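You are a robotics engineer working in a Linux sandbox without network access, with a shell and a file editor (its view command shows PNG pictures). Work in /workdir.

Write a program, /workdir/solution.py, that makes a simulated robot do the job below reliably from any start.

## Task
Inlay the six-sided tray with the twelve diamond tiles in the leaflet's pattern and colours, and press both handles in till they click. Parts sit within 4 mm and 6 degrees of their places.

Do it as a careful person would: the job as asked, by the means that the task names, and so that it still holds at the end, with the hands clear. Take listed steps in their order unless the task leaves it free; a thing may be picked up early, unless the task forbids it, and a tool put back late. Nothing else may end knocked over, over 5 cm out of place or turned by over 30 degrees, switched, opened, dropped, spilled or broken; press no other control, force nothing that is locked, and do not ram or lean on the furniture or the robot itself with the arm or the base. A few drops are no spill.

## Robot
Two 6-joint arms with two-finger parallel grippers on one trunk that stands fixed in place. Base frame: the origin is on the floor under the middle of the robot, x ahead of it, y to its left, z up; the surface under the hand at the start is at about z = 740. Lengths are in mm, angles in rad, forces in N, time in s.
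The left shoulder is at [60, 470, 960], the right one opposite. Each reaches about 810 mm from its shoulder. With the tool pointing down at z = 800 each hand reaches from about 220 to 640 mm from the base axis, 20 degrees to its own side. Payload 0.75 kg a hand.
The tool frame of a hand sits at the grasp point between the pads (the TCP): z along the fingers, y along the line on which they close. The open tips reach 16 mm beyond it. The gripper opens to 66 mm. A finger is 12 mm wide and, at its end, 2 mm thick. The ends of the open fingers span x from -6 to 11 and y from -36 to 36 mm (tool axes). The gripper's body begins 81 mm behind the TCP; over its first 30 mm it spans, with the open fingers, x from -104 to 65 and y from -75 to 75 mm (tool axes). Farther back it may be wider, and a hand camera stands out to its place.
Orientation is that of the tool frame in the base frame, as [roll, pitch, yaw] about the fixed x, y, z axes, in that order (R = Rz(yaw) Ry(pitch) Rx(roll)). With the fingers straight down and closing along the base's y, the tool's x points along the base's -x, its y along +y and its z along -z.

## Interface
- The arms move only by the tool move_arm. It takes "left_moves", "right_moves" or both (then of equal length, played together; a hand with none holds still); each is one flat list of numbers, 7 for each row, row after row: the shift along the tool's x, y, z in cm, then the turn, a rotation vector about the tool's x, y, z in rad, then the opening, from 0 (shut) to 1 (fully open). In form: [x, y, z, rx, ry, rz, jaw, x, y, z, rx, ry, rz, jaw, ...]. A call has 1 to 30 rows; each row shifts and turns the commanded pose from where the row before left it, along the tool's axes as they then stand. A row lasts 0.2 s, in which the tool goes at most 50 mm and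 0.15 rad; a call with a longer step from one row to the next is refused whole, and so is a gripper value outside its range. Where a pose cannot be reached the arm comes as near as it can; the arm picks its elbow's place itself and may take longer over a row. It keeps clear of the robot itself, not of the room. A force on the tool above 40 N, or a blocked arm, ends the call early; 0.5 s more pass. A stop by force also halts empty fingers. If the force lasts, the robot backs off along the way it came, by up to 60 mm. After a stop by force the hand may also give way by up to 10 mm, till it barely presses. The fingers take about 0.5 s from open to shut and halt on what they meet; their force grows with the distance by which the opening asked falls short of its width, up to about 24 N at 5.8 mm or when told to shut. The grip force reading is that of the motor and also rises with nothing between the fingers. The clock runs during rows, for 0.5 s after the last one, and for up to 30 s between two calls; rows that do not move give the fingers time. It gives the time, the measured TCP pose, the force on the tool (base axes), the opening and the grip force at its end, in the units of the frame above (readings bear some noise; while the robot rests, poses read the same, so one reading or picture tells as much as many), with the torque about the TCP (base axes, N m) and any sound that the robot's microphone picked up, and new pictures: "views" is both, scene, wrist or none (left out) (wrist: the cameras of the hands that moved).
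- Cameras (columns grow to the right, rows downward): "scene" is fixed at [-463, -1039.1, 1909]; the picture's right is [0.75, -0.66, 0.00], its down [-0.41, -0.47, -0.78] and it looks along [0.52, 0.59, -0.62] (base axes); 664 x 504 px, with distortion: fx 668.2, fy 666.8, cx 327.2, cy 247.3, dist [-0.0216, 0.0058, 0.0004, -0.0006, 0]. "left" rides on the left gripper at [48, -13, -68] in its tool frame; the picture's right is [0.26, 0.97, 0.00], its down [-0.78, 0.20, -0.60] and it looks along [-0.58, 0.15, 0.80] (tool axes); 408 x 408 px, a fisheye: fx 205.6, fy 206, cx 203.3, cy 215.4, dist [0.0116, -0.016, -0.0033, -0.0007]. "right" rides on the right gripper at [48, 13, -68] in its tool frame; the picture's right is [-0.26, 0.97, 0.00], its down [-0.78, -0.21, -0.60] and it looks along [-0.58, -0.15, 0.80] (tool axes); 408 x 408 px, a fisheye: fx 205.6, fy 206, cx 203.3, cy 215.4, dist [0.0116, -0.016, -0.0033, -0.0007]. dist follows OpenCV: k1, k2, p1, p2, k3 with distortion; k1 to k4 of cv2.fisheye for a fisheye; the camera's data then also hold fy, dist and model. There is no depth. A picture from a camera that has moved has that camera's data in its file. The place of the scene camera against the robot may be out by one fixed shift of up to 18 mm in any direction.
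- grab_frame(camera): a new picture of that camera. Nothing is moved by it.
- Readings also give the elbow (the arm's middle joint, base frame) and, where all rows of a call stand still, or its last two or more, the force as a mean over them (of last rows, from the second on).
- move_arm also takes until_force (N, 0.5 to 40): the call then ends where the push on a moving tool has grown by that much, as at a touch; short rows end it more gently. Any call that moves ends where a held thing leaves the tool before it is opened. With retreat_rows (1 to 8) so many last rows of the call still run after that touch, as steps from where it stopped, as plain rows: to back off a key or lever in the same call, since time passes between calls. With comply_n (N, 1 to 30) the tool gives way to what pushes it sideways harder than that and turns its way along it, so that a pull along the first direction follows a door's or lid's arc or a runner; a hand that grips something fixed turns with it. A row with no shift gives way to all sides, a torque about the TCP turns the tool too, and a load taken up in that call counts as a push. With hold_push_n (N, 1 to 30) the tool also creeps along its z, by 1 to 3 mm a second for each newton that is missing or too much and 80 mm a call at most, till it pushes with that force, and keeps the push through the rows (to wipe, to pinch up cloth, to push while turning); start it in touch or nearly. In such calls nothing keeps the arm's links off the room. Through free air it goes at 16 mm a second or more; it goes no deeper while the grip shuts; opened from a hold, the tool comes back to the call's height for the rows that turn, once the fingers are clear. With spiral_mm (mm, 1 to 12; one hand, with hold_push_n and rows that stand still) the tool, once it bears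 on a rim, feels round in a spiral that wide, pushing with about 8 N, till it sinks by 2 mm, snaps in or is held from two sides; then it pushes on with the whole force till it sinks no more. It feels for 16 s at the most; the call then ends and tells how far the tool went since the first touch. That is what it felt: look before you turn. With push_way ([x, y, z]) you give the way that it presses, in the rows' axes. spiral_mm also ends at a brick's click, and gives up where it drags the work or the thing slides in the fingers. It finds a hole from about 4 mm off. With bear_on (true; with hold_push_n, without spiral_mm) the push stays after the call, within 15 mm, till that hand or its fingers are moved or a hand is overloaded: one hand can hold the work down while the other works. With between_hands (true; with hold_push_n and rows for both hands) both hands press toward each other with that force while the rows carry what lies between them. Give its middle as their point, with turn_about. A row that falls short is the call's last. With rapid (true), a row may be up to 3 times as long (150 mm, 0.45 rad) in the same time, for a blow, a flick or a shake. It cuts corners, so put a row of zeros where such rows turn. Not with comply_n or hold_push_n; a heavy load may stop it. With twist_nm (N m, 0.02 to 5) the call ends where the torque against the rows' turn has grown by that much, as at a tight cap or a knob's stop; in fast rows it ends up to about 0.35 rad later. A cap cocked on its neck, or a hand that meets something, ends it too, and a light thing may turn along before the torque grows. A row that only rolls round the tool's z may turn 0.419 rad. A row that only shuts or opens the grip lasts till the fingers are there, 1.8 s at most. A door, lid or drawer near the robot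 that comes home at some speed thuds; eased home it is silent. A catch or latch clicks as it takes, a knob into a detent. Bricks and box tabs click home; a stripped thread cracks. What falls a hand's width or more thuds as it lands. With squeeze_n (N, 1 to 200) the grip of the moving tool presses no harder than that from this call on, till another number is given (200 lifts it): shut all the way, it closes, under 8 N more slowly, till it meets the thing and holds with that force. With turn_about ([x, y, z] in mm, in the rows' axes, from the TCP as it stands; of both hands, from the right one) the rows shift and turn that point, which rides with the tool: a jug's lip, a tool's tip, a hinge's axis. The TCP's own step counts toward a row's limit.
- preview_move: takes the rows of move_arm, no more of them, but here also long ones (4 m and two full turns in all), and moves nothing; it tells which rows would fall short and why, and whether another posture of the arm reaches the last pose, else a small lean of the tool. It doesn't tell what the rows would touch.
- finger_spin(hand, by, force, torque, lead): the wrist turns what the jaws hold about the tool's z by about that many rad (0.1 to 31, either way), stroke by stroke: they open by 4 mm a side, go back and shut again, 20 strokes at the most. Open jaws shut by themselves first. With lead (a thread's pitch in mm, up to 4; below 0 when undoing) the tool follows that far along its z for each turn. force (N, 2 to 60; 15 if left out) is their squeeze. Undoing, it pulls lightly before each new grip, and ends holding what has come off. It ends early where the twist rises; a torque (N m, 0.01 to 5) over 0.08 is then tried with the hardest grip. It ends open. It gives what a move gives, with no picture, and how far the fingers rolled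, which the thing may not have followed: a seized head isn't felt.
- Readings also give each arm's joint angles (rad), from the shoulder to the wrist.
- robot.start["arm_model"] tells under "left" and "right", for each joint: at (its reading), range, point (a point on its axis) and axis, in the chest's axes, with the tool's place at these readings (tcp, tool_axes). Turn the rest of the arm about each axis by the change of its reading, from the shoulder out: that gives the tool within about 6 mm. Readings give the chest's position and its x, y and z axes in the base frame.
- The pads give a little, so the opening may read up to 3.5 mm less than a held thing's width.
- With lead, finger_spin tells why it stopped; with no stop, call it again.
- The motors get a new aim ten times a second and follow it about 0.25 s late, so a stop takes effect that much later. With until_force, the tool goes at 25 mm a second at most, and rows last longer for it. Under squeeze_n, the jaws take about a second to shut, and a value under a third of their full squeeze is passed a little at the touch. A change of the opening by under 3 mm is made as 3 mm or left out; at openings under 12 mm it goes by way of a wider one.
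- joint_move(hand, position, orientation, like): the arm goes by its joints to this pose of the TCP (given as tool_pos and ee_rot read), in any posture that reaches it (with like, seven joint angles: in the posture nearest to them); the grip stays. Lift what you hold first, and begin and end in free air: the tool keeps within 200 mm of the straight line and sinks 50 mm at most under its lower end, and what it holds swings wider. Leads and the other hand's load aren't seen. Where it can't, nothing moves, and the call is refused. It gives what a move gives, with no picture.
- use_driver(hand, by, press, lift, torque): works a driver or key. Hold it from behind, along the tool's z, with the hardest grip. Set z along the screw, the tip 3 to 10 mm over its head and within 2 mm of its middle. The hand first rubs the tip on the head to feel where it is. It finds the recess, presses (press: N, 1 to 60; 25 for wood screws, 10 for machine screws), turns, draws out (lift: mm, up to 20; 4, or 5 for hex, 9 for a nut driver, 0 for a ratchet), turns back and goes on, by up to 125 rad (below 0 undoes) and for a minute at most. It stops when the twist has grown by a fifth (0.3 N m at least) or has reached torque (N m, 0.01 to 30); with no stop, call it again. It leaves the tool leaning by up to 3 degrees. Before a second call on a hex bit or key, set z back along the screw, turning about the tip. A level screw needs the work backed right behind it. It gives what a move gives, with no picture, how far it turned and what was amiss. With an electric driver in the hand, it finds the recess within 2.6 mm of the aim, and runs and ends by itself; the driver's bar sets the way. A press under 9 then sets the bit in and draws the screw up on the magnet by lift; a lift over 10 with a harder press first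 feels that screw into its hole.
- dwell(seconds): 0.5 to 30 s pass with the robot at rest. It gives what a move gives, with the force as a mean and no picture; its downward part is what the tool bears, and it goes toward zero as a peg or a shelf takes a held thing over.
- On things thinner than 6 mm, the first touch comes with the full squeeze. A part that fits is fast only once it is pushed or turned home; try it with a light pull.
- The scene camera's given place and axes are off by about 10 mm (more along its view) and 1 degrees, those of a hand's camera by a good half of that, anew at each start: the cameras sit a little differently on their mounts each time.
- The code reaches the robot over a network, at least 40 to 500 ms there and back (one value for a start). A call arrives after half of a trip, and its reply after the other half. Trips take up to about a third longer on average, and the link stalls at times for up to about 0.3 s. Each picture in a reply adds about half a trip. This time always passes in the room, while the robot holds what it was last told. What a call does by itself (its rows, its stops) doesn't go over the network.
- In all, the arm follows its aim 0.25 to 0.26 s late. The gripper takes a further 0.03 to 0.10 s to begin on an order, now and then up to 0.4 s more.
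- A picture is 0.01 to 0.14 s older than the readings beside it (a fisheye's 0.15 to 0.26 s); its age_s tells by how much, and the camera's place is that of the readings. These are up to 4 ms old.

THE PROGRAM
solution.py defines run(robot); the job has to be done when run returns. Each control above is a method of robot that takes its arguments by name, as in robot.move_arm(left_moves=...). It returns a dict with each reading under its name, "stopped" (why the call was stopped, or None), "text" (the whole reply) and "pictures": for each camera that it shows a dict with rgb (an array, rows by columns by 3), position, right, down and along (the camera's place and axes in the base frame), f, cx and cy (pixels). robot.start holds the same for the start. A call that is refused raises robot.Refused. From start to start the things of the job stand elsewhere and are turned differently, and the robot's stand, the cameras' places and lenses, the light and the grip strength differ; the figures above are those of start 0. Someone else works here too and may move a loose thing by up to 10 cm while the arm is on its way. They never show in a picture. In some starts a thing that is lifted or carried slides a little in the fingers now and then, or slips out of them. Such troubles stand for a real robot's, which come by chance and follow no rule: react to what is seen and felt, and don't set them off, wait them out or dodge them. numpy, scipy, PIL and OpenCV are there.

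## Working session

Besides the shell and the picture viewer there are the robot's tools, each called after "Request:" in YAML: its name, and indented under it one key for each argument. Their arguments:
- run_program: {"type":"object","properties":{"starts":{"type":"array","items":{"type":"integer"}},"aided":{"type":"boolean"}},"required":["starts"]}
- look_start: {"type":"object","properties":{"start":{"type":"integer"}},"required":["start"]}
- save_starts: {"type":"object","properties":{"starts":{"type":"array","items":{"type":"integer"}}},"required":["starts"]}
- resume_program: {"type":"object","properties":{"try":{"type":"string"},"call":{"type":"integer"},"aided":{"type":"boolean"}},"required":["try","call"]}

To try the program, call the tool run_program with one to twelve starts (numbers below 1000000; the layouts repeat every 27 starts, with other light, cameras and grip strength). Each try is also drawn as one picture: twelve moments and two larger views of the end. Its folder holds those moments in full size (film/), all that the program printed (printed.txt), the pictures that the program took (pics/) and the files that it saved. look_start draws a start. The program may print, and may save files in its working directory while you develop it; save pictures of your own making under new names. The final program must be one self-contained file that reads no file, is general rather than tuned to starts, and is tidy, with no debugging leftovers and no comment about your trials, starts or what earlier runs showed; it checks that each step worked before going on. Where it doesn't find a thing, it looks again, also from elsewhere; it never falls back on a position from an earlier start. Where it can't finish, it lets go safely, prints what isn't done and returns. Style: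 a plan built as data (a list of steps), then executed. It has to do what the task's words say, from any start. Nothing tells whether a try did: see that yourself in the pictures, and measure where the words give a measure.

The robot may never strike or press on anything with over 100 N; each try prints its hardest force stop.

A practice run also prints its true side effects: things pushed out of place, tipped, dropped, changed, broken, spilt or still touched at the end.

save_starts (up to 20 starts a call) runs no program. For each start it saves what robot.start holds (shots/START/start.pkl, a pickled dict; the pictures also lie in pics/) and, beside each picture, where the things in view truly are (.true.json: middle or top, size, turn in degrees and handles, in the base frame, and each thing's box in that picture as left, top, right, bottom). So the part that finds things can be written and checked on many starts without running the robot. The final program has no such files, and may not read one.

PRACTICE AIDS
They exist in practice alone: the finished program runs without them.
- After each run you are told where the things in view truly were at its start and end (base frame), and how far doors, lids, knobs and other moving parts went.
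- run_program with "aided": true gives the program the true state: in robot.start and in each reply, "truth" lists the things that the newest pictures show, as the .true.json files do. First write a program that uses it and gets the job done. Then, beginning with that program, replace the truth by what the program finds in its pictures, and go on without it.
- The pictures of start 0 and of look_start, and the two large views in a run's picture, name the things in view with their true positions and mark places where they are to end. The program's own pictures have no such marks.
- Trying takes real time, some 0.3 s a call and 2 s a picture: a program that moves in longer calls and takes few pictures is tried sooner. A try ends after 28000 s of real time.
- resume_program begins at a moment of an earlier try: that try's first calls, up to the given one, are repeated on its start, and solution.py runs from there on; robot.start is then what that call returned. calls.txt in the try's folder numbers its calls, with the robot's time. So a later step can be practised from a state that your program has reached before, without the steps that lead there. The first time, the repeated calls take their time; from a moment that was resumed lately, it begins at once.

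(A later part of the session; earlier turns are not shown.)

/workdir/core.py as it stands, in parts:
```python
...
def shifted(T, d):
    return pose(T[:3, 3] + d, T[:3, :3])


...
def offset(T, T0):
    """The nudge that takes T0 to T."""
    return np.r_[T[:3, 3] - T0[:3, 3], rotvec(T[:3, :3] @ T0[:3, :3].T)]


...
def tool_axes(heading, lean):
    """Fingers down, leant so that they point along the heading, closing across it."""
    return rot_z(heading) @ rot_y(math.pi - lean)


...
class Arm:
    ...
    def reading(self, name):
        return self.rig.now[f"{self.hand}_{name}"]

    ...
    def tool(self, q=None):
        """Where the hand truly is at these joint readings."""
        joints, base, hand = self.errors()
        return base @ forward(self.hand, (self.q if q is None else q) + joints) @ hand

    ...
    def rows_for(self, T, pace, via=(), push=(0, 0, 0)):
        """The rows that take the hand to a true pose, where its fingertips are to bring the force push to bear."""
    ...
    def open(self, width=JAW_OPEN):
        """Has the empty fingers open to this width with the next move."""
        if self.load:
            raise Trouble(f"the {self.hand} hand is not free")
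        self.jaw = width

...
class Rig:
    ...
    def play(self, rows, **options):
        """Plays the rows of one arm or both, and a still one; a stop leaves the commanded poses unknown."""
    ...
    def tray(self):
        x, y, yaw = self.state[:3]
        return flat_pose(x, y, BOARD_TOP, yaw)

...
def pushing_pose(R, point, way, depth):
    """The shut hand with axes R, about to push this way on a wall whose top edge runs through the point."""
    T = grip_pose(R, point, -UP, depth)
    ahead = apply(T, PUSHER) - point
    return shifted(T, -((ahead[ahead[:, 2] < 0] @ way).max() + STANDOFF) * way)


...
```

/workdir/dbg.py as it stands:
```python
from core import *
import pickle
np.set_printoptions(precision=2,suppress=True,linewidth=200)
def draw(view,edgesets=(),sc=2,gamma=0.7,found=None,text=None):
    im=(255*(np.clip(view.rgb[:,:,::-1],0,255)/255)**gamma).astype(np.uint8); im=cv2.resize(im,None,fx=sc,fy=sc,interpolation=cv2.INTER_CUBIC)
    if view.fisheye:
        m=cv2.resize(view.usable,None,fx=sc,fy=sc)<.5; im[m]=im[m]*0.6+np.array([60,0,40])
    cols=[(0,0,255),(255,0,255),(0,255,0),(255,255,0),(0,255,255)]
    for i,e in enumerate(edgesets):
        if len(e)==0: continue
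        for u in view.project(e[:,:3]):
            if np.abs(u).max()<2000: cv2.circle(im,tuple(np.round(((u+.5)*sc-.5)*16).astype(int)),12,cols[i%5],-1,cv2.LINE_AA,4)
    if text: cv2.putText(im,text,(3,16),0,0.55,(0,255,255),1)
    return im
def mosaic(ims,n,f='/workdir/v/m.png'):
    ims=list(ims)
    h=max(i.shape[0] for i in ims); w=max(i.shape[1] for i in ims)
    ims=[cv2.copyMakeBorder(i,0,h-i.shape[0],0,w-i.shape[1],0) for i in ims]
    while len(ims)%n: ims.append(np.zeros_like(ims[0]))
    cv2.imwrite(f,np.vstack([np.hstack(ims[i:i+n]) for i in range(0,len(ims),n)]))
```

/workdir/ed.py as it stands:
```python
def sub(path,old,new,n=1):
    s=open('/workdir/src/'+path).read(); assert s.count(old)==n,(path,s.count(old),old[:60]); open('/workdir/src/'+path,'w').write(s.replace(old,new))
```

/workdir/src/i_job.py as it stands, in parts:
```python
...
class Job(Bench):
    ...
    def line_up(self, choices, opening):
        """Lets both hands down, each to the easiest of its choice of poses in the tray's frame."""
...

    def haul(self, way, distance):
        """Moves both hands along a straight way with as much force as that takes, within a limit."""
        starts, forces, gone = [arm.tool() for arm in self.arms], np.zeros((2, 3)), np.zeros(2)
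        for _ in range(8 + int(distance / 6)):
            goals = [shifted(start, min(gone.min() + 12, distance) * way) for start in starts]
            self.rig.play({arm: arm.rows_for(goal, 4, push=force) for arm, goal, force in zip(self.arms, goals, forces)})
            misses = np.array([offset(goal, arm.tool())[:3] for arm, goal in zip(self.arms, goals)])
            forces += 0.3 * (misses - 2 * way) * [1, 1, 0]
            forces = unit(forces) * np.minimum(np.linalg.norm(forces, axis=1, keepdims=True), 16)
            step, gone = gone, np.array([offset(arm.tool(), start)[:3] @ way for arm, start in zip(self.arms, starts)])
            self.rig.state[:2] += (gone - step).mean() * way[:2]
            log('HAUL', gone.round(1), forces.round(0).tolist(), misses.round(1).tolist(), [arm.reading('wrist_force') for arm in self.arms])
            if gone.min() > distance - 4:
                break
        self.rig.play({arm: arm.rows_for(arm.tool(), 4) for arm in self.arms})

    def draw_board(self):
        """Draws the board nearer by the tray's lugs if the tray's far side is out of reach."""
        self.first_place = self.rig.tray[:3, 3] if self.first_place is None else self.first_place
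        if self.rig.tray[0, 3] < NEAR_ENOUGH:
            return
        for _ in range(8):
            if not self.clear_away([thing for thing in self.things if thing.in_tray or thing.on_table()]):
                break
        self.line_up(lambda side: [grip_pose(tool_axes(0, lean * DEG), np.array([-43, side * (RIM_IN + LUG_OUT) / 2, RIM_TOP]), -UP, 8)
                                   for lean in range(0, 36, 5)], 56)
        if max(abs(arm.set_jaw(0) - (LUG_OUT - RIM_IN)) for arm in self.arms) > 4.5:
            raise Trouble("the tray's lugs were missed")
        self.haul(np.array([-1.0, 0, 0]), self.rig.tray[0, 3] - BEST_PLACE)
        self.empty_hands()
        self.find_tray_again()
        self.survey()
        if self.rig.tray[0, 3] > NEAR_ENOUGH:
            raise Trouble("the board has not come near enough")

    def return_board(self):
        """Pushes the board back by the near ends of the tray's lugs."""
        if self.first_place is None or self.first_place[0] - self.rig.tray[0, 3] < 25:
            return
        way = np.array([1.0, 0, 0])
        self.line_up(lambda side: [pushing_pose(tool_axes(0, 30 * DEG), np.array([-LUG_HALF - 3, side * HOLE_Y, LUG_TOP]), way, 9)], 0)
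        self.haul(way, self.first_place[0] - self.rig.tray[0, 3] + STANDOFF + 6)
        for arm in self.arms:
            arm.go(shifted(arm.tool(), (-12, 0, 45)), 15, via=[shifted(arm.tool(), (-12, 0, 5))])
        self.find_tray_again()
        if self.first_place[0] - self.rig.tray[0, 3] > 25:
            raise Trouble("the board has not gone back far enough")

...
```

```bash
cd /workdir && awk '$1>=3935' runs/028_start4/log.txt | grep -vE 'refind|FINAL|study|locate' | cut -c1-190 | head -60
```

```text
3940   tray view490 82 96 [0.6 0.6 1. ] [ 0.13  0.01 -0.01]
3942   go R (408.2,-95.0,806.7 y-179.6 t30.0) miss [ 0.3 -0.1 -0.4] [ 0.  -0.1 -0. ] F [0.2, -0.3, 1.8]
3944   go R (408.2,-95.0,796.7 y-179.6 t30.0) miss [-0.2  0.  -1.1] [-0.1  0.1 -0. ] F [1.0, 0.2, 1.4]
3946   go R (408.2,-95.0,782.7 y-179.6 t30.0) miss [ 1.   0.2 -0.4] [ 0.1 -0.3 -0.2] F [-1.1, -0.4, 0.3]
3948 HAUL [9.4 8. ] [[0.0, 0.0, 0.0], [1.0, -1.0, 0.0]] [[2.6, 1.6, 0.0], [4.0, -3.0, 0.8]] [[-3.3, 2.0, 0.8], [-4.3, -2.8, 1.6]]
3950 HAUL [10.6  8.8] [[2.0, 1.0, 0.0], [3.0, -3.0, 0.0]] [[9.4, 1.9, 5.7], [11.2, -5.5, 4.1]] [[-9.0, 4.0, 1.8], [-7.0, -2.9, 1.6]]
3953 HAUL [11.1  9.1] [[5.0, 2.0, 0.0], [6.0, -4.0, 0.0]] [[9.7, 1.7, 5.7], [11.6, -6.0, 3.1]] [[-10.1, 1.3, -2.2], [-12.8, -0.3, 0.7]]
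3955 HAUL [15.  13.4] [[6.0, 2.0, 0.0], [8.0, -6.0, 0.0]] [[6.1, 1.2, 3.9], [7.8, -5.5, 1.6]] [[-10.2, -0.2, -1.4], [-11.2, 1.5, 0.6]]
3957 HAUL [22.3 21.4] [[6.0, 2.0, 0.0], [9.0, -7.0, 0.0]] [[3.0, 0.1, 2.2], [4.0, -3.5, -0.5]] [[-12.0, 2.1, 0.9], [-12.8, 3.1, 0.7]]
3960 HAUL [30.  29.8] [[7.0, 3.0, 0.0], [9.0, -8.0, 0.0]] [[3.4, 2.0, 1.7], [3.5, -2.1, 0.9]] [[-12.2, 1.3, 1.3], [-13.7, 4.0, 0.8]]
3962 HAUL [43.5 76.4] [[6.0, 3.0, 0.0], [-2.0, 5.0, 0.0]] [[-1.7, 0.7, -0.5], [-34.6, 42.1, -0.3]] [[-9.0, -1.0, 1.0], [-2.4, -1.9, 0.6]]
3967 HAUL [45.7 72.2] [[8.0, 3.0, 0.0], [-8.0, 12.0, 0.0]] [[9.8, 0.9, 7.0], [-16.7, 24.7, -1.9]] [[-16.6, 2.0, 1.3], [-4.0, -20.7, 8.1]]
3970 STOP stopped in row 11 (right hand): the arm was blocked (hand on something outside); the commanded pose is now the measured one
3970 ! return_board Trouble('a move was stopped: stopped in row 11 (right hand): the arm was blocked (hand on something outside); the commanded pose is now the measured one')
3971 < set_jaw L 9.00 = 9.90 
3974 < set_jaw R 9.00 = 9.50 
3975 > find_tray  L
3987  < spot_tray  = [(520.2,28.0,752.3 y0.9 t1.4) 0.50] 
3987   tray view491 219 237 [-19.2   0.9  -0.1] [ 0.09 -0.11 -0.32]
3987 < find_tray  = view491 
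3987 > survey 
3992   tray view492 63 66 [ 0.1  0.6 -0.5] [ 0.08 -0.02 -0.05]
4001   tray view494 150 157 [-0.3  0.9 -0.7] [0.16 0.06 0.07]
4010   tray view495 99 106 [ 0.5 -0.5  0.2] [ 0.03 -0.04 -0.04]
4019   tray view497 142 157 [-0.   0.5 -0.4] [ 0.07  0.08 -0.07]
4019 > review_inlay 
4030   tray view498 160 183 [0.3 0.1 0.3] [ 0.02 -0.09 -0.08]
4035   tray view499 169 188 [-0.2  0.2 -0.2] [ 0.07 -0.04  0.05]
4046   tray view500 153 180 [0.1 0.5 0.2] [ 0.06 -0.01  0.05]
4052   tray view501 141 158 [ 0.2  0.1 -0. ] [ 0.   -0.02 -0.01]
4052 > return_board 
4074   tray view504 57 67 [ 1.5  0.1 -1.9] [0.48 0.56 0.24]
4076   go L (447.1,155.8,806.7 y-179.9 t30.0) miss [-1.6  0.6 -4.7] [ 0.4  0.3 -0. ] F [-2.6, 2.3, 2.1]
4077   go L (447.1,155.8,796.7 y-179.9 t30.0) miss [-0.  -0.2  0.9] [-0.1  0.1 -0.1] F [1.1, 0.7, 1.6]
4079   go L (447.1,155.8,782.7 y-179.9 t30.0) miss [0.7 0.2 0.9] [-0.1 -0.3  0.1] F [-1.3, 1.2, 1.5]
4085   tray view505 80 91 [-0.2  1.5  0.5] [ 0.17 -0.    0.07]
4087   go R (447.4,-93.5,806.7 y-179.9 t30.0) miss [-0.1 -0.6 -4.7] [-0.4  0.3 -0.1] F [0.3, 0.4, 0.5]
4089   go R (447.4,-93.5,796.7 y-179.9 t30.0) miss [ 0.1 -0.4 -1.2] [-0.   0.  -0.3] F [-0.9, -2.1, 1.4]
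4091   go R (447.4,-93.5,782.7 y-179.9 t30.0) miss [-0.3 -1.5 -0.9] [-0.4  0.1 -0.2] F [-0.8, 0.1, 2.0]
4093 HAUL [6.2 6. ] [[1.0, 1.0, 0.0], [1.0, -0.0, 0.0]] [[5.8, 3.0, 2.5], [6.0, -1.5, 3.2]] [[-6.3, 2.6, 0.8], [-5.7, -2.6, 0.9]]
4095 HAUL [6.5 6. ] [[4.0, 2.0, 0.0], [4.0, -2.0, 0.0]] [[11.5, 3.8, 5.5], [12.0, -4.6, 5.0]] [[-12.8, 3.5, 2.6], [-8.7, -2.4, 1.2]]
4098 HAUL [7.9 7.1] [[6.0, 3.0, 0.0], [7.0, -3.0, 0.0]] [[10.1, 4.7, 4.7], [10.9, -4.8, 4.2]] [[-12.5, -0.4, -1.0], [-10.6, -0.9, -1.1]]
4100 HAUL [14.8 14.2] [[7.0, 5.0, 0.0], [8.0, -4.0, 0.0]] [[4.2, 3.7, 0.7], [4.9, -3.7, 0.8]] [[-12.6, -0.6, -0.5], [-12.1, 1.3, -0.6]]
4103 HAUL [21.  20.3] [[8.0, 6.0, 0.0], [9.0, -5.0, 0.0]] [[5.1, 4.3, 1.2], [5.9, -3.6, 1.6]] [[-15.0, -2.3, 0.2], [-11.4, 3.0, 1.7]]
4105 HAUL [28.3 28. ] [[9.0, 7.0, 0.0], [10.0, -6.0, 0.0]] [[4.0, 4.2, 0.6], [4.3, -3.3, 0.8]] [[-13.7, -4.1, 0.4], [-13.8, 3.0, 0.9]]
4107 HAUL [36.6 36.4] [[9.0, 8.0, 0.0], [10.0, -7.0, 0.0]] [[3.4, 4.4, 0.8], [3.6, -3.1, 1.0]] [[-12.9, -5.7, 1.4], [-12.3, 5.0, 1.6]]
4110 HAUL [79.3 85.7] [[-1.0, -6.0, 0.0], [-2.0, 8.0, 0.0]] [[-30.9, -47.9, -0.8], [-37.3, 52.6, 2.0]] [[-1.0, 2.0, 0.6], [-2.3, -2.1, 0.8]]
4114 STOP stopped in row 21 (left hand): the force on the tool passed its limit at 40 N (the readings are from after the stop); the commanded pose is now the measured one
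4114 ! return_board Trouble('a move was stopped: stopped in row 21 (left hand): the force on the tool passed its limit at 40 N (the readings are from after the stop); the commanded pose is n
4116 < set_jaw L 9.00 = 7.20 
4118 < set_jaw R 9.00 = 8.70 
4120 > find_tray  L
4132  < spot_tray  = [(580.1,31.7,754.9 y0.8 t2.2) 0.46] 
4132   tray view506 188 205 [-28.8  -0.9   0.1] [ 0.05 -0.21  0.5 ]
4132 < find_tray  = view506 
4132 > survey 
4137   tray view507 61 66 [ 1.  -0.2  0.4] [-0.04 -0.09 -0.  ]
4145   tray view509 151 169 [-0.5  0.8 -0.2] [0.15 0.03 0.01]
4155   tray view510 85 101 [ 0.6 -0.3  0.4] [ 0.04 -0.08 -0.04]
4163   tray view512 152 168 [ 0.3  0.5 -0.1] [0.04 0.   0.  ]
```

```bash
cd /workdir && python - <<'E'
from ed import sub
J='i_job.py'
s=open('src/i_job.py').read(); a=s.index('    def haul('); b=s.index('    def draw_board')
s=s[:a]+'''    def haul(self, way, distance):
        """Moves both hands along a straight way with as much force as that takes, bearing a little toward each other."""
        starts, forces, gone = [arm.tool() for arm in self.arms], np.zeros(2), np.zeros(2)
        for _ in range(10 + int(distance / 5)):
            goals = [shifted(start, min(gone.min() + 10, distance) * way) for start in starts]
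            self.rig.play({arm: arm.rows_for(goal, 4, push=force * (way - [0, 0.15 * arm.side, 0]))
                           for arm, goal, force in zip(self.arms, goals, forces)})
            misses = np.array([offset(goal, arm.tool())[:3] for arm, goal in zip(self.arms, goals)])
            forces = np.clip(forces + 0.3 * (misses @ way - 2), 0, 16)
            before, gone = gone, np.array([offset(arm.tool(), start)[:3] @ way for arm, start in zip(self.arms, starts)])
            self.rig.state[:2] += (gone - before).min() * way[:2]
            log('HAUL', gone.round(1), forces.round(0).tolist(), misses.round(1).tolist(), [arm.reading('wrist_force') for arm in self.arms])
            if gone.min() > distance - 4 or np.abs(misses).max() > 18:
                break
        self.rig.play({arm: arm.rows_for(arm.tool(), 4) for arm in self.arms})

'''+s[b:]
open('src/i_job.py','w').write(s)
sub(J,'''        self.line_up(lambda side: [pushing_pose(tool_axes(0, 30 * DEG), np.array([-LUG_HALF - 3, side * HOLE_Y, LUG_TOP]), way, 9)], 0)
        self.haul(way, self.first_place[0] - self.rig.tray[0, 3] + STANDOFF + 6)
''','''        self.line_up(lambda side: [pushing_pose(tool_axes(0, 30 * DEG), np.array([-LUG_HALF, side * (RIM_OUT + 10), LUG_TOP]),
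                                                way, 9)], 0)
        self.haul(way, self.first_place[0] - self.rig.tray[0, 3] + STANDOFF + 6)
''')
E
awk '/CHECKPOINT fit_handleright/{f=1} f' runs/028_start4/log.txt | grep -E 'STROKE|grip view|!|> pick|pegs_of|sweep|press|SOUND|STOP' | cut -c1-180 | head -42
```

```text
2834   > pick  <1.76 brass(377.9,409.9,758.7 y75.5 t85.8) L w12/24 c0.25 tool-tilt5 ->(377.9,409.4,761.2 y30.6 t88.5)>
2858    grip view356 shift(tool) [ 0.1 -0.1 -1.9] turn [ 0.8 -1.6 -0.1] [(94, 134), (95, 136), (93, 134), (57, 138), (57, 137), (95, 134), (59, 141), (92, 133), (92, 135), (56, 138
2870   > pick  <1.70 brass(378.7,409.5,765.0 y30.6 t88.6) L w12/24 c0.37 tool-tilt33 ->(482.9,-94.3,809.2 y0.6 t0.0)>
2898    grip view359 shift(tool) [-0.  -0.9  1.1] turn [-0.7 -0.6 -0.2] [(100, 116)] w 11.8
2898  ! start_peg Trouble('the tray cannot be made out')
2898 ! fit_handle Trouble('the tray cannot be made out')
2987   > pick  <1.99 brass(341.0,268.4,760.6 y0.2 t88.8) L w12/24 c0.37 tool-tilt33 ->(482.4,-94.5,809.2 y0.4 t0.0)>
3021    grip view374 shift(tool) [-0.   0.4  1.6] turn [ 4.  -0.1 -0.7] [(92, 111)] w 11.8
3021  ! start_peg Trouble('the tray cannot be made out')
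3021 ! fit_handle Trouble('the tray cannot be made out')
3186   > pick  <2.54 brass(337.2,268.5,761.8 y150.6 t87.5) L w12/24 c0.37 tool-tilt43 ->(482.5,-94.3,809.2 y0.4 t0.0)>
3226    grip view400 shift(tool) [-1.1  1.3  0. ] turn [ 8.3 -1.  -0.9] [(83, 98)] w 11.8
3232    grip view401 shift(tool) [-0.   0.1  0.1] turn [-0.2  0.  -0. ] [(79, 103)] w 11.8
3232  ! start_peg Trouble('the tray cannot be made out')
3232 ! fit_handle Trouble('the tray cannot be made out')
3327   > pick  <2.59 brass(338.4,271.0,762.0 y-17.4 t88.6) L w12/24 c0.37 tool-tilt33 ->(482.4,-94.3,809.2 y0.4 t0.0)>
3354    grip view419 shift(tool) [0.6 0.3 1.2] turn [ 1.8 -0.7 -0.2] [(98, 114)] w 11.8
3354  ! start_peg Trouble('the tray cannot be made out')
3354 ! fit_handle Trouble('the tray cannot be made out')
3427   > pick  <1.38 brass(340.3,289.3,762.1 y-0.7 t87.9) L w12/24 c0.25 tool-tilt42 ->(482.4,-94.2,809.2 y0.4 t0.0)>
3458    grip view432 shift(tool) [-0.1 -0.  -0.5] turn [ 1.6  1.8 -0.5] [(96, 119)] w 11.8
3462    grip view433 shift(tool) [ 0.1 -0.1 -0.4] turn [-0.4 -0.7  0. ] [(90, 119)] w 11.8
3465    grip view434 shift(tool) [-0.   0.1  0.4] turn [ 0.7  0.6 -0.2] [(96, 119)] w 11.8
3465  ! start_peg Trouble('the tray cannot be made out')
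3465 ! fit_handle Trouble('the tray cannot be made out')
3472 STOP stopped in row 10 (left hand): the held thing left the tool; the commanded pose is now the measured one
3472 ! put_down Trouble('a move was stopped: stopped in row 10 (left hand): the held thing left the tool; the commanded pose is now the measured one')
3624   > pick  <1.25 brass(401.6,-9.4,783.3 y-7.3 t89.9) R w12/24 c0.17 tool-tilt10 ->(343.2,-210.3,761.2 y-164.6 t88.5)>
3650    grip view460 shift(tool) [ 0.5 -1.4 -0.5] turn [1.4 0.8 0.4] [(96, 143), (97, 142), (90, 145), (51, 140), (30, 134), (93, 144), (89, 144), (100, 143), (95, 145), (91, 139),
3665   > pick  <0.59 brass(343.5,-190.7,764.6 y-149.7 t88.7) R w12/24 c0.05 tool-tilt32 ->(482.3,-94.1,809.2 y-179.6 t0.0)>
3689 STOP stopped in row 18 (right hand): the held thing left the tool; the commanded pose is now the measured one
3689  ! start_peg Trouble('a move was stopped: stopped in row 18 (right hand): the held thing left the tool; the commanded pose is now the measured one')
3689 ! fit_handle Trouble('a move was stopped: stopped in row 18 (right hand): the held thing left the tool; the commanded pose is now the measured one')
3777   > pick  <1.08 brass(340.7,-91.3,762.1 y-164.4 t87.2) R w12/24 c0.25 tool-tilt23 ->(482.3,-94.2,809.2 y-179.6 t0.0)>
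3823    grip view478 shift(tool) [ 0.7 -0.4 -0.4] turn [2.1 0.1 0.6] [(92, 131), (92, 129), (92, 129), (64, 132), (51, 131), (62, 127), (90, 130), (92, 128), (66, 126), (57, 132), 
3827    grip view479 shift(tool) [-0.   0.  -0.3] turn [ 0.4  0.3 -0. ] [(99, 128)] w 11.8
3830    grip view480 shift(tool) [-0.   0.1 -0.6] turn [ 0.7  0.7 -0. ] [(93, 128), (101, 129), (98, 129), (68, 131), (43, 128), (68, 124), (98, 130), (100, 130), (49, 126), (101, 
3840    grip view481 shift(tool) [ 0.  -0.   2.1] turn [-4.9 -2.8  0.3] [(78, 118), (78, 117), (76, 119), (67, 117), (71, 117), (52, 114), (80, 119), (75, 119), (55, 111), (78, 118
3840 STROKE 0 481 [-0.4  0.5 -5.9] [ 1.1 -6.5  0. ]
3856  > pegs_of  brass(484.2,-94.0,808.9 y-179.4 t4.0) -1.00
3876  < pegs_of  = [[0.3, 1.0, -6.6], [0.2, 0.4, -6.6]] 
3876  > press_home  -1.00
```

```bash
cd /workdir && ls && ls runs | tail -20 && wc -l src/*.py && cat build.sh && cat dev.py
```

```text
__pycache__
an1.py
an2.py
an3.py
an4.py
an5.py
an6.py
an7.py
an8.py
build.sh
collect.py
core.py
core_old.py
data.py
dbg.py
dev.py
ed.py
exp_handle.py
fake.py
lib.py
mont.py
pics
plot.py
runs
rv.py
shots
show.py
solution.py
src
src_v25
src_v27
st.py
start0
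t1.py
t10.py
t11.py
t12.py
t13.py
t14.py
t15.py
t16.py
t17.py
t18.py
t19.py
t2.py
t20.py
t21.py
t22.py
t23.py
t24.py
t3.py
t4.py
t5.py
t6.py
t7.py
t8.py
t9.py
tr.py
tr2.py
v
vw.py
z.py
zoom.py
020_start9
021_start20
022_start20
022_start9
023_start9
024_start20
024_start9
025_start21
026_start20
026_start21
027_start15
027_start21
027_start4
027_start7
028_start12
028_start14
028_start17
028_start3
028_start4
028_start8
   115 src/a_geom.py
    55 src/b_kin.py
   315 src/c_shapes.py
   221 src/d_vision.py
   281 src/e_arm.py
   257 src/f_find.py
   330 src/g_bench.py
   173 src/h_plan.py
   498 src/i_job.py
  2245 total
#!/bin/sh
cd /workdir; cat src/*.py > core.py
"""dev harness: traces calls, saves views"""
import sys,os,pickle,time,traceback,functools,types
import core
from core import *
import dbg
LOG=None; ST=dict(n=0,views=[],job=None,truth={})
def log(*a):
    global LOG
    if LOG is None: LOG=open('log.txt','w')
    j=ST['job']; print(f"{j.rig.now['clock']:.0f}" if j else '',*a,file=LOG,flush=True)
core.log=log
def fp(T): return f"({T[0,3]:.1f},{T[1,3]:.1f},{T[2,3]:.1f} y{yaw_of(T)/DEG:.1f} t{math.acos(min(1,abs(T[2,2])))/DEG:.1f})"
def fmt(x):
    if isinstance(x,Thing): return f"{x.stuff}{fp(x.T)}"
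    if isinstance(x,Arm): return x.hand[0].upper()
    if isinstance(x,Carry):
        H=x.thing.T@x.grip.T; return f"<{x.cost:.2f} {fmt(x.thing)} {fmt(x.arm)} w{x.grip.width:.0f}/{x.grip.opening} c{x.grip.cost:.2f} tool-tilt{math.acos(-H[2,2])/DEG:.0f} ->{fp(x.goal)}>"
    if isinstance(x,Fit): return f"fit{fp(x.T)} {x.met}/{x.sought}"
    if isinstance(x,View): return f"view{getattr(x,'n','')}"
    if isinstance(x,np.ndarray): return fp(x) if x.shape==(4,4) else str(np.round(x,1).tolist()) if x.size<13 else 'arr'
    if isinstance(x,(list,tuple)): return '['+' '.join(fmt(y) for y in x[:6])+']'
    if isinstance(x,(float,np.floating)): return f'{x:.2f}'
    if isinstance(x,(Bench,Rig,Ways,Relief,dict)): return ''
    return str(x)
DEPTH=[0]
def trace(owner,name,enter=False,args=True):
    f=getattr(owner,name)
    @functools.wraps(f)
    def g(*a,**k):
        s=' '.join(fmt(x) for x in a) if args else ''
        if enter: log(' '*DEPTH[0]+'>',name,s)
        DEPTH[0]+=1; t=time.process_time()
        try: r=f(*a,**k)
        except Exception as e:
            DEPTH[0]-=1; log(' '*DEPTH[0]+'!',name,repr(e)); raise
        DEPTH[0]-=1; t=time.process_time()-t
        if not enter or r is not None: log(' '*DEPTH[0]+'<',name,'' if enter else s,'=',fmt(r),f'[{t:.1f}s]' if t>1 else '')
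        return r
    setattr(owner,name,g)
def install(verbose=True):
    look=Arm.look
    def look2(self):
        v=look(self); v.n=ST['n']; ST['n']+=1; v.truth=self.rig.now.get('truth'); v.drawn=[]; ST['views'].append(v)
        if len(ST['views'])>8: ST['views'][-9]=pack(ST['views'][-9])
        return v
    Arm.look=look2
    fe=core.fit_edges
    def fe2(views,edges,T,info,reaches,solids=(),judge=None,start=None):
        f=fe(views,edges,T,info,reaches,solids,judge,start); v=views[0]
        if hasattr(v,'drawn'):
            rows=edges(apply(inv(f.T),v.T[:3,3])) if callable(edges) else edges
            rows=shown_edges(v,moved_edges(rows,f.T),solids(f.T) if callable(solids) else solids)
            v.drawn.append((v.project(rows[:,:3]) if len(rows) else np.zeros((0,2)),f.met,f.sought,'tray' if edges is TRAY_EDGES else 'thing'))
        return f
    core.fit_edges=fe2
    ft=core.fit_tray
    def ft2(rig,view,solids,starts=None):
        view.tray_args=(rig.tray,rig.sighting(view)[1],np.array([s for s in solids if len(s)==6],np.float32),view.T.copy()); return ft(rig,view,solids,starts)
    core.fit_tray=ft2
    init=Bench.__init__
    def init2(self,robot): init(self,robot); ST['job']=self
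    Bench.__init__=init2
    call=Rig.call
    def call2(self,name,**k):
        r=call(self,name,**k)
        if r.get('stopped'): log('STOP',r['stopped'])
        for l in r.get('text','').split('\n'):
            if any(w in l.lower() for w in('snap','click','thud','sound','heard','crack')): log('SOUND',l[:200])
        return r
    Rig.call=call2
    cg=Bench.check_grip
    def cg2(self,view):
        g=view.arm.grip; cg(self,view); d=offset(inv(view.arm.grip),inv(g)); log(' '*DEPTH[0]+' grip',fmt(view),'shift(tool)',d[:3].round(1),'turn',(d[3:]/DEG).round(1),[x[1:3] for x in view.drawn],'w',view.width)
    Bench.check_grip=cg2
    lf=Rig.learn_from
    def lf2(self,view,fit):
        d=offset(fit.T,self.tray); log(' '*DEPTH[0]+' tray',fmt(view),fit.met,fit.sought,d[:3].round(1),(d[3:]/DEG).round(2)); lf(self,view,fit)
    Rig.learn_from=lf2
    rf=Bench.refind
    def rf2(self,thing,view):
        T=thing.T; r=rf(self,thing,view); d=offset(thing.T,T); log(' '*DEPTH[0]+' refind',fmt(view),fmt(thing),r,view.drawn[-1][1:3],d[:3].round(1),(d[3:]/DEG).round(1)); return r
    Bench.refind=rf2
    go=Arm.go
    def go2(self,T,pace=30.0,free=True,via=(),push=(0,0,0)):
        m=go(self,T,pace,free,via,push)
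        if pace<=10 or not free: log(' '*DEPTH[0]+' go',fmt(self),fp(T),'miss',m[:3].round(1),(m[3:]/DEG).round(1),'F',self.reading('wrist_force'),*(['push',np.round(push,0)] if np.any(push) else []))
        F=np.r_[self.reading('wrist_force'),np.array(self.reading('moment'))*1000]; ST.setdefault('rec',[]).append(np.r_[self.q-inverse(self.hand,self.command)-self.lag[:6],jacobian(self.hand,self.q).T@F,np.linalg.norm(push)])
        return m
    Arm.go=go2
    for n in('get_ready','survey','study','find_tray','pick','put_down','lay_tile','fetch','start_peg','pegs_of','sweep_peg','press_home','shove','set_tile','draw_board','return_board','review_inlay','fit_handle','clear_away'): trace(Job if n in Job.__dict__ else Bench,n,True,n!='fetch')
    for o,n in((Arm,'set_jaw'),): trace(o,n)
    for o,n in((core,'fit_mount'),(core,'read_leaflet'),(core,'spot_tray'),(Ways,'relay'),(Bench,'locate')): trace(o,n,args=False)
def pack(v):
    if isinstance(v,dict): return v
    f=f'views/{v.n}.npz'; os.makedirs('views',exist_ok=True); np.savez(f,rgb=v.rgb.astype(np.uint8),usable=np.packbits(v.usable>0))
    return dict(n=v.n,file=os.path.abspath(f),T=v.T,focal=v.focal,centre=v.centre,dist=v.dist,hand=v.arm.hand,tint=v.arm.tint,mount=v.arm.mount,width=v.width,q=v.q,drawn=v.drawn,truth=v.truth,tray=getattr(v,'tray_args',None))
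def finish():
    out=[pack(v) for v in ST['views']]
    pickle.dump(out,open('views.pkl','wb'))
    j=ST['job']; np.save('rec.npy',np.array(ST.get('rec',[])))
    for t in j.things:
        if isinstance(t,Tile) and t.home is not None:
            d=offset(twin_near(t.kept,slot_pose(t.home)),slot_pose(t.home)); r=rot_z(-t.home*DEG)@d[:3]; log('FINAL',t.home,t.stuff,'out,side,z',r.round(1),(d[3:]/DEG).round(1))
def truth(j,name='handle'):
    r=j.rig.robot.grab_frame(camera='scene'); T=r.get('truth') or []
    if isinstance(T,dict): T=T.get('things',[])
    log('TRUTH',[(x['name'][:9],x['centre'],x['yaw'],x['tilt']) for x in T if name in x['name'] or 'tray' in x['name']])
def wrapped(body):
    def run(robot):
        install()
        try: body(Counter(robot))
        except Exception: log(traceback.format_exc()); print(traceback.format_exc()[-600:])
        finally: finish()
    return run
class Counter:
    """counts robot calls so that a run can be resumed from a checkpoint"""
    def __init__(s,r,n=0): s.__dict__.update(r=r,n=n)
    def __getattr__(s,k):
        a=getattr(s.r,k)
        if k in('Refused','start') or not callable(a): return a
        def f(*x,**y):
            s.__dict__['n']+=1; return a(*x,**y)
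        return f
def checkpoint(j,name):
    r=j.rig.robot; now=j.rig.now; j.rig.robot=None; j.rig.now=None
    pickle.dump((j,r.n),open(f'cp_{name}.pkl','wb')); j.rig.robot=r; j.rig.now=now; log('CHECKPOINT',name,'call',r.n)
def restore(robot,path):
    j,n=pickle.load(open('/workdir/runs/'+path,'rb')); robot.__dict__['n']=n; j.rig.robot=robot; j.rig.now=robot.start; ST['job']=j; return j

def full(robot,only=None,job=None):
    j=job or Job(robot); und=[]
    for st in PLAN:
        if only and st.skill not in only: continue
        if st.skill in('draw_board','fit_handle') or st.arguments==(30,): checkpoint(j,st.skill+''.join(map(str,st.arguments)))
        if not carry_out(j,st):
            und.append(st.name)
            if st.vital or len(und)>1: break
    print('UNDONE' if und else 'DONE',und); log('UNDONE' if und else 'DONE',und)
```

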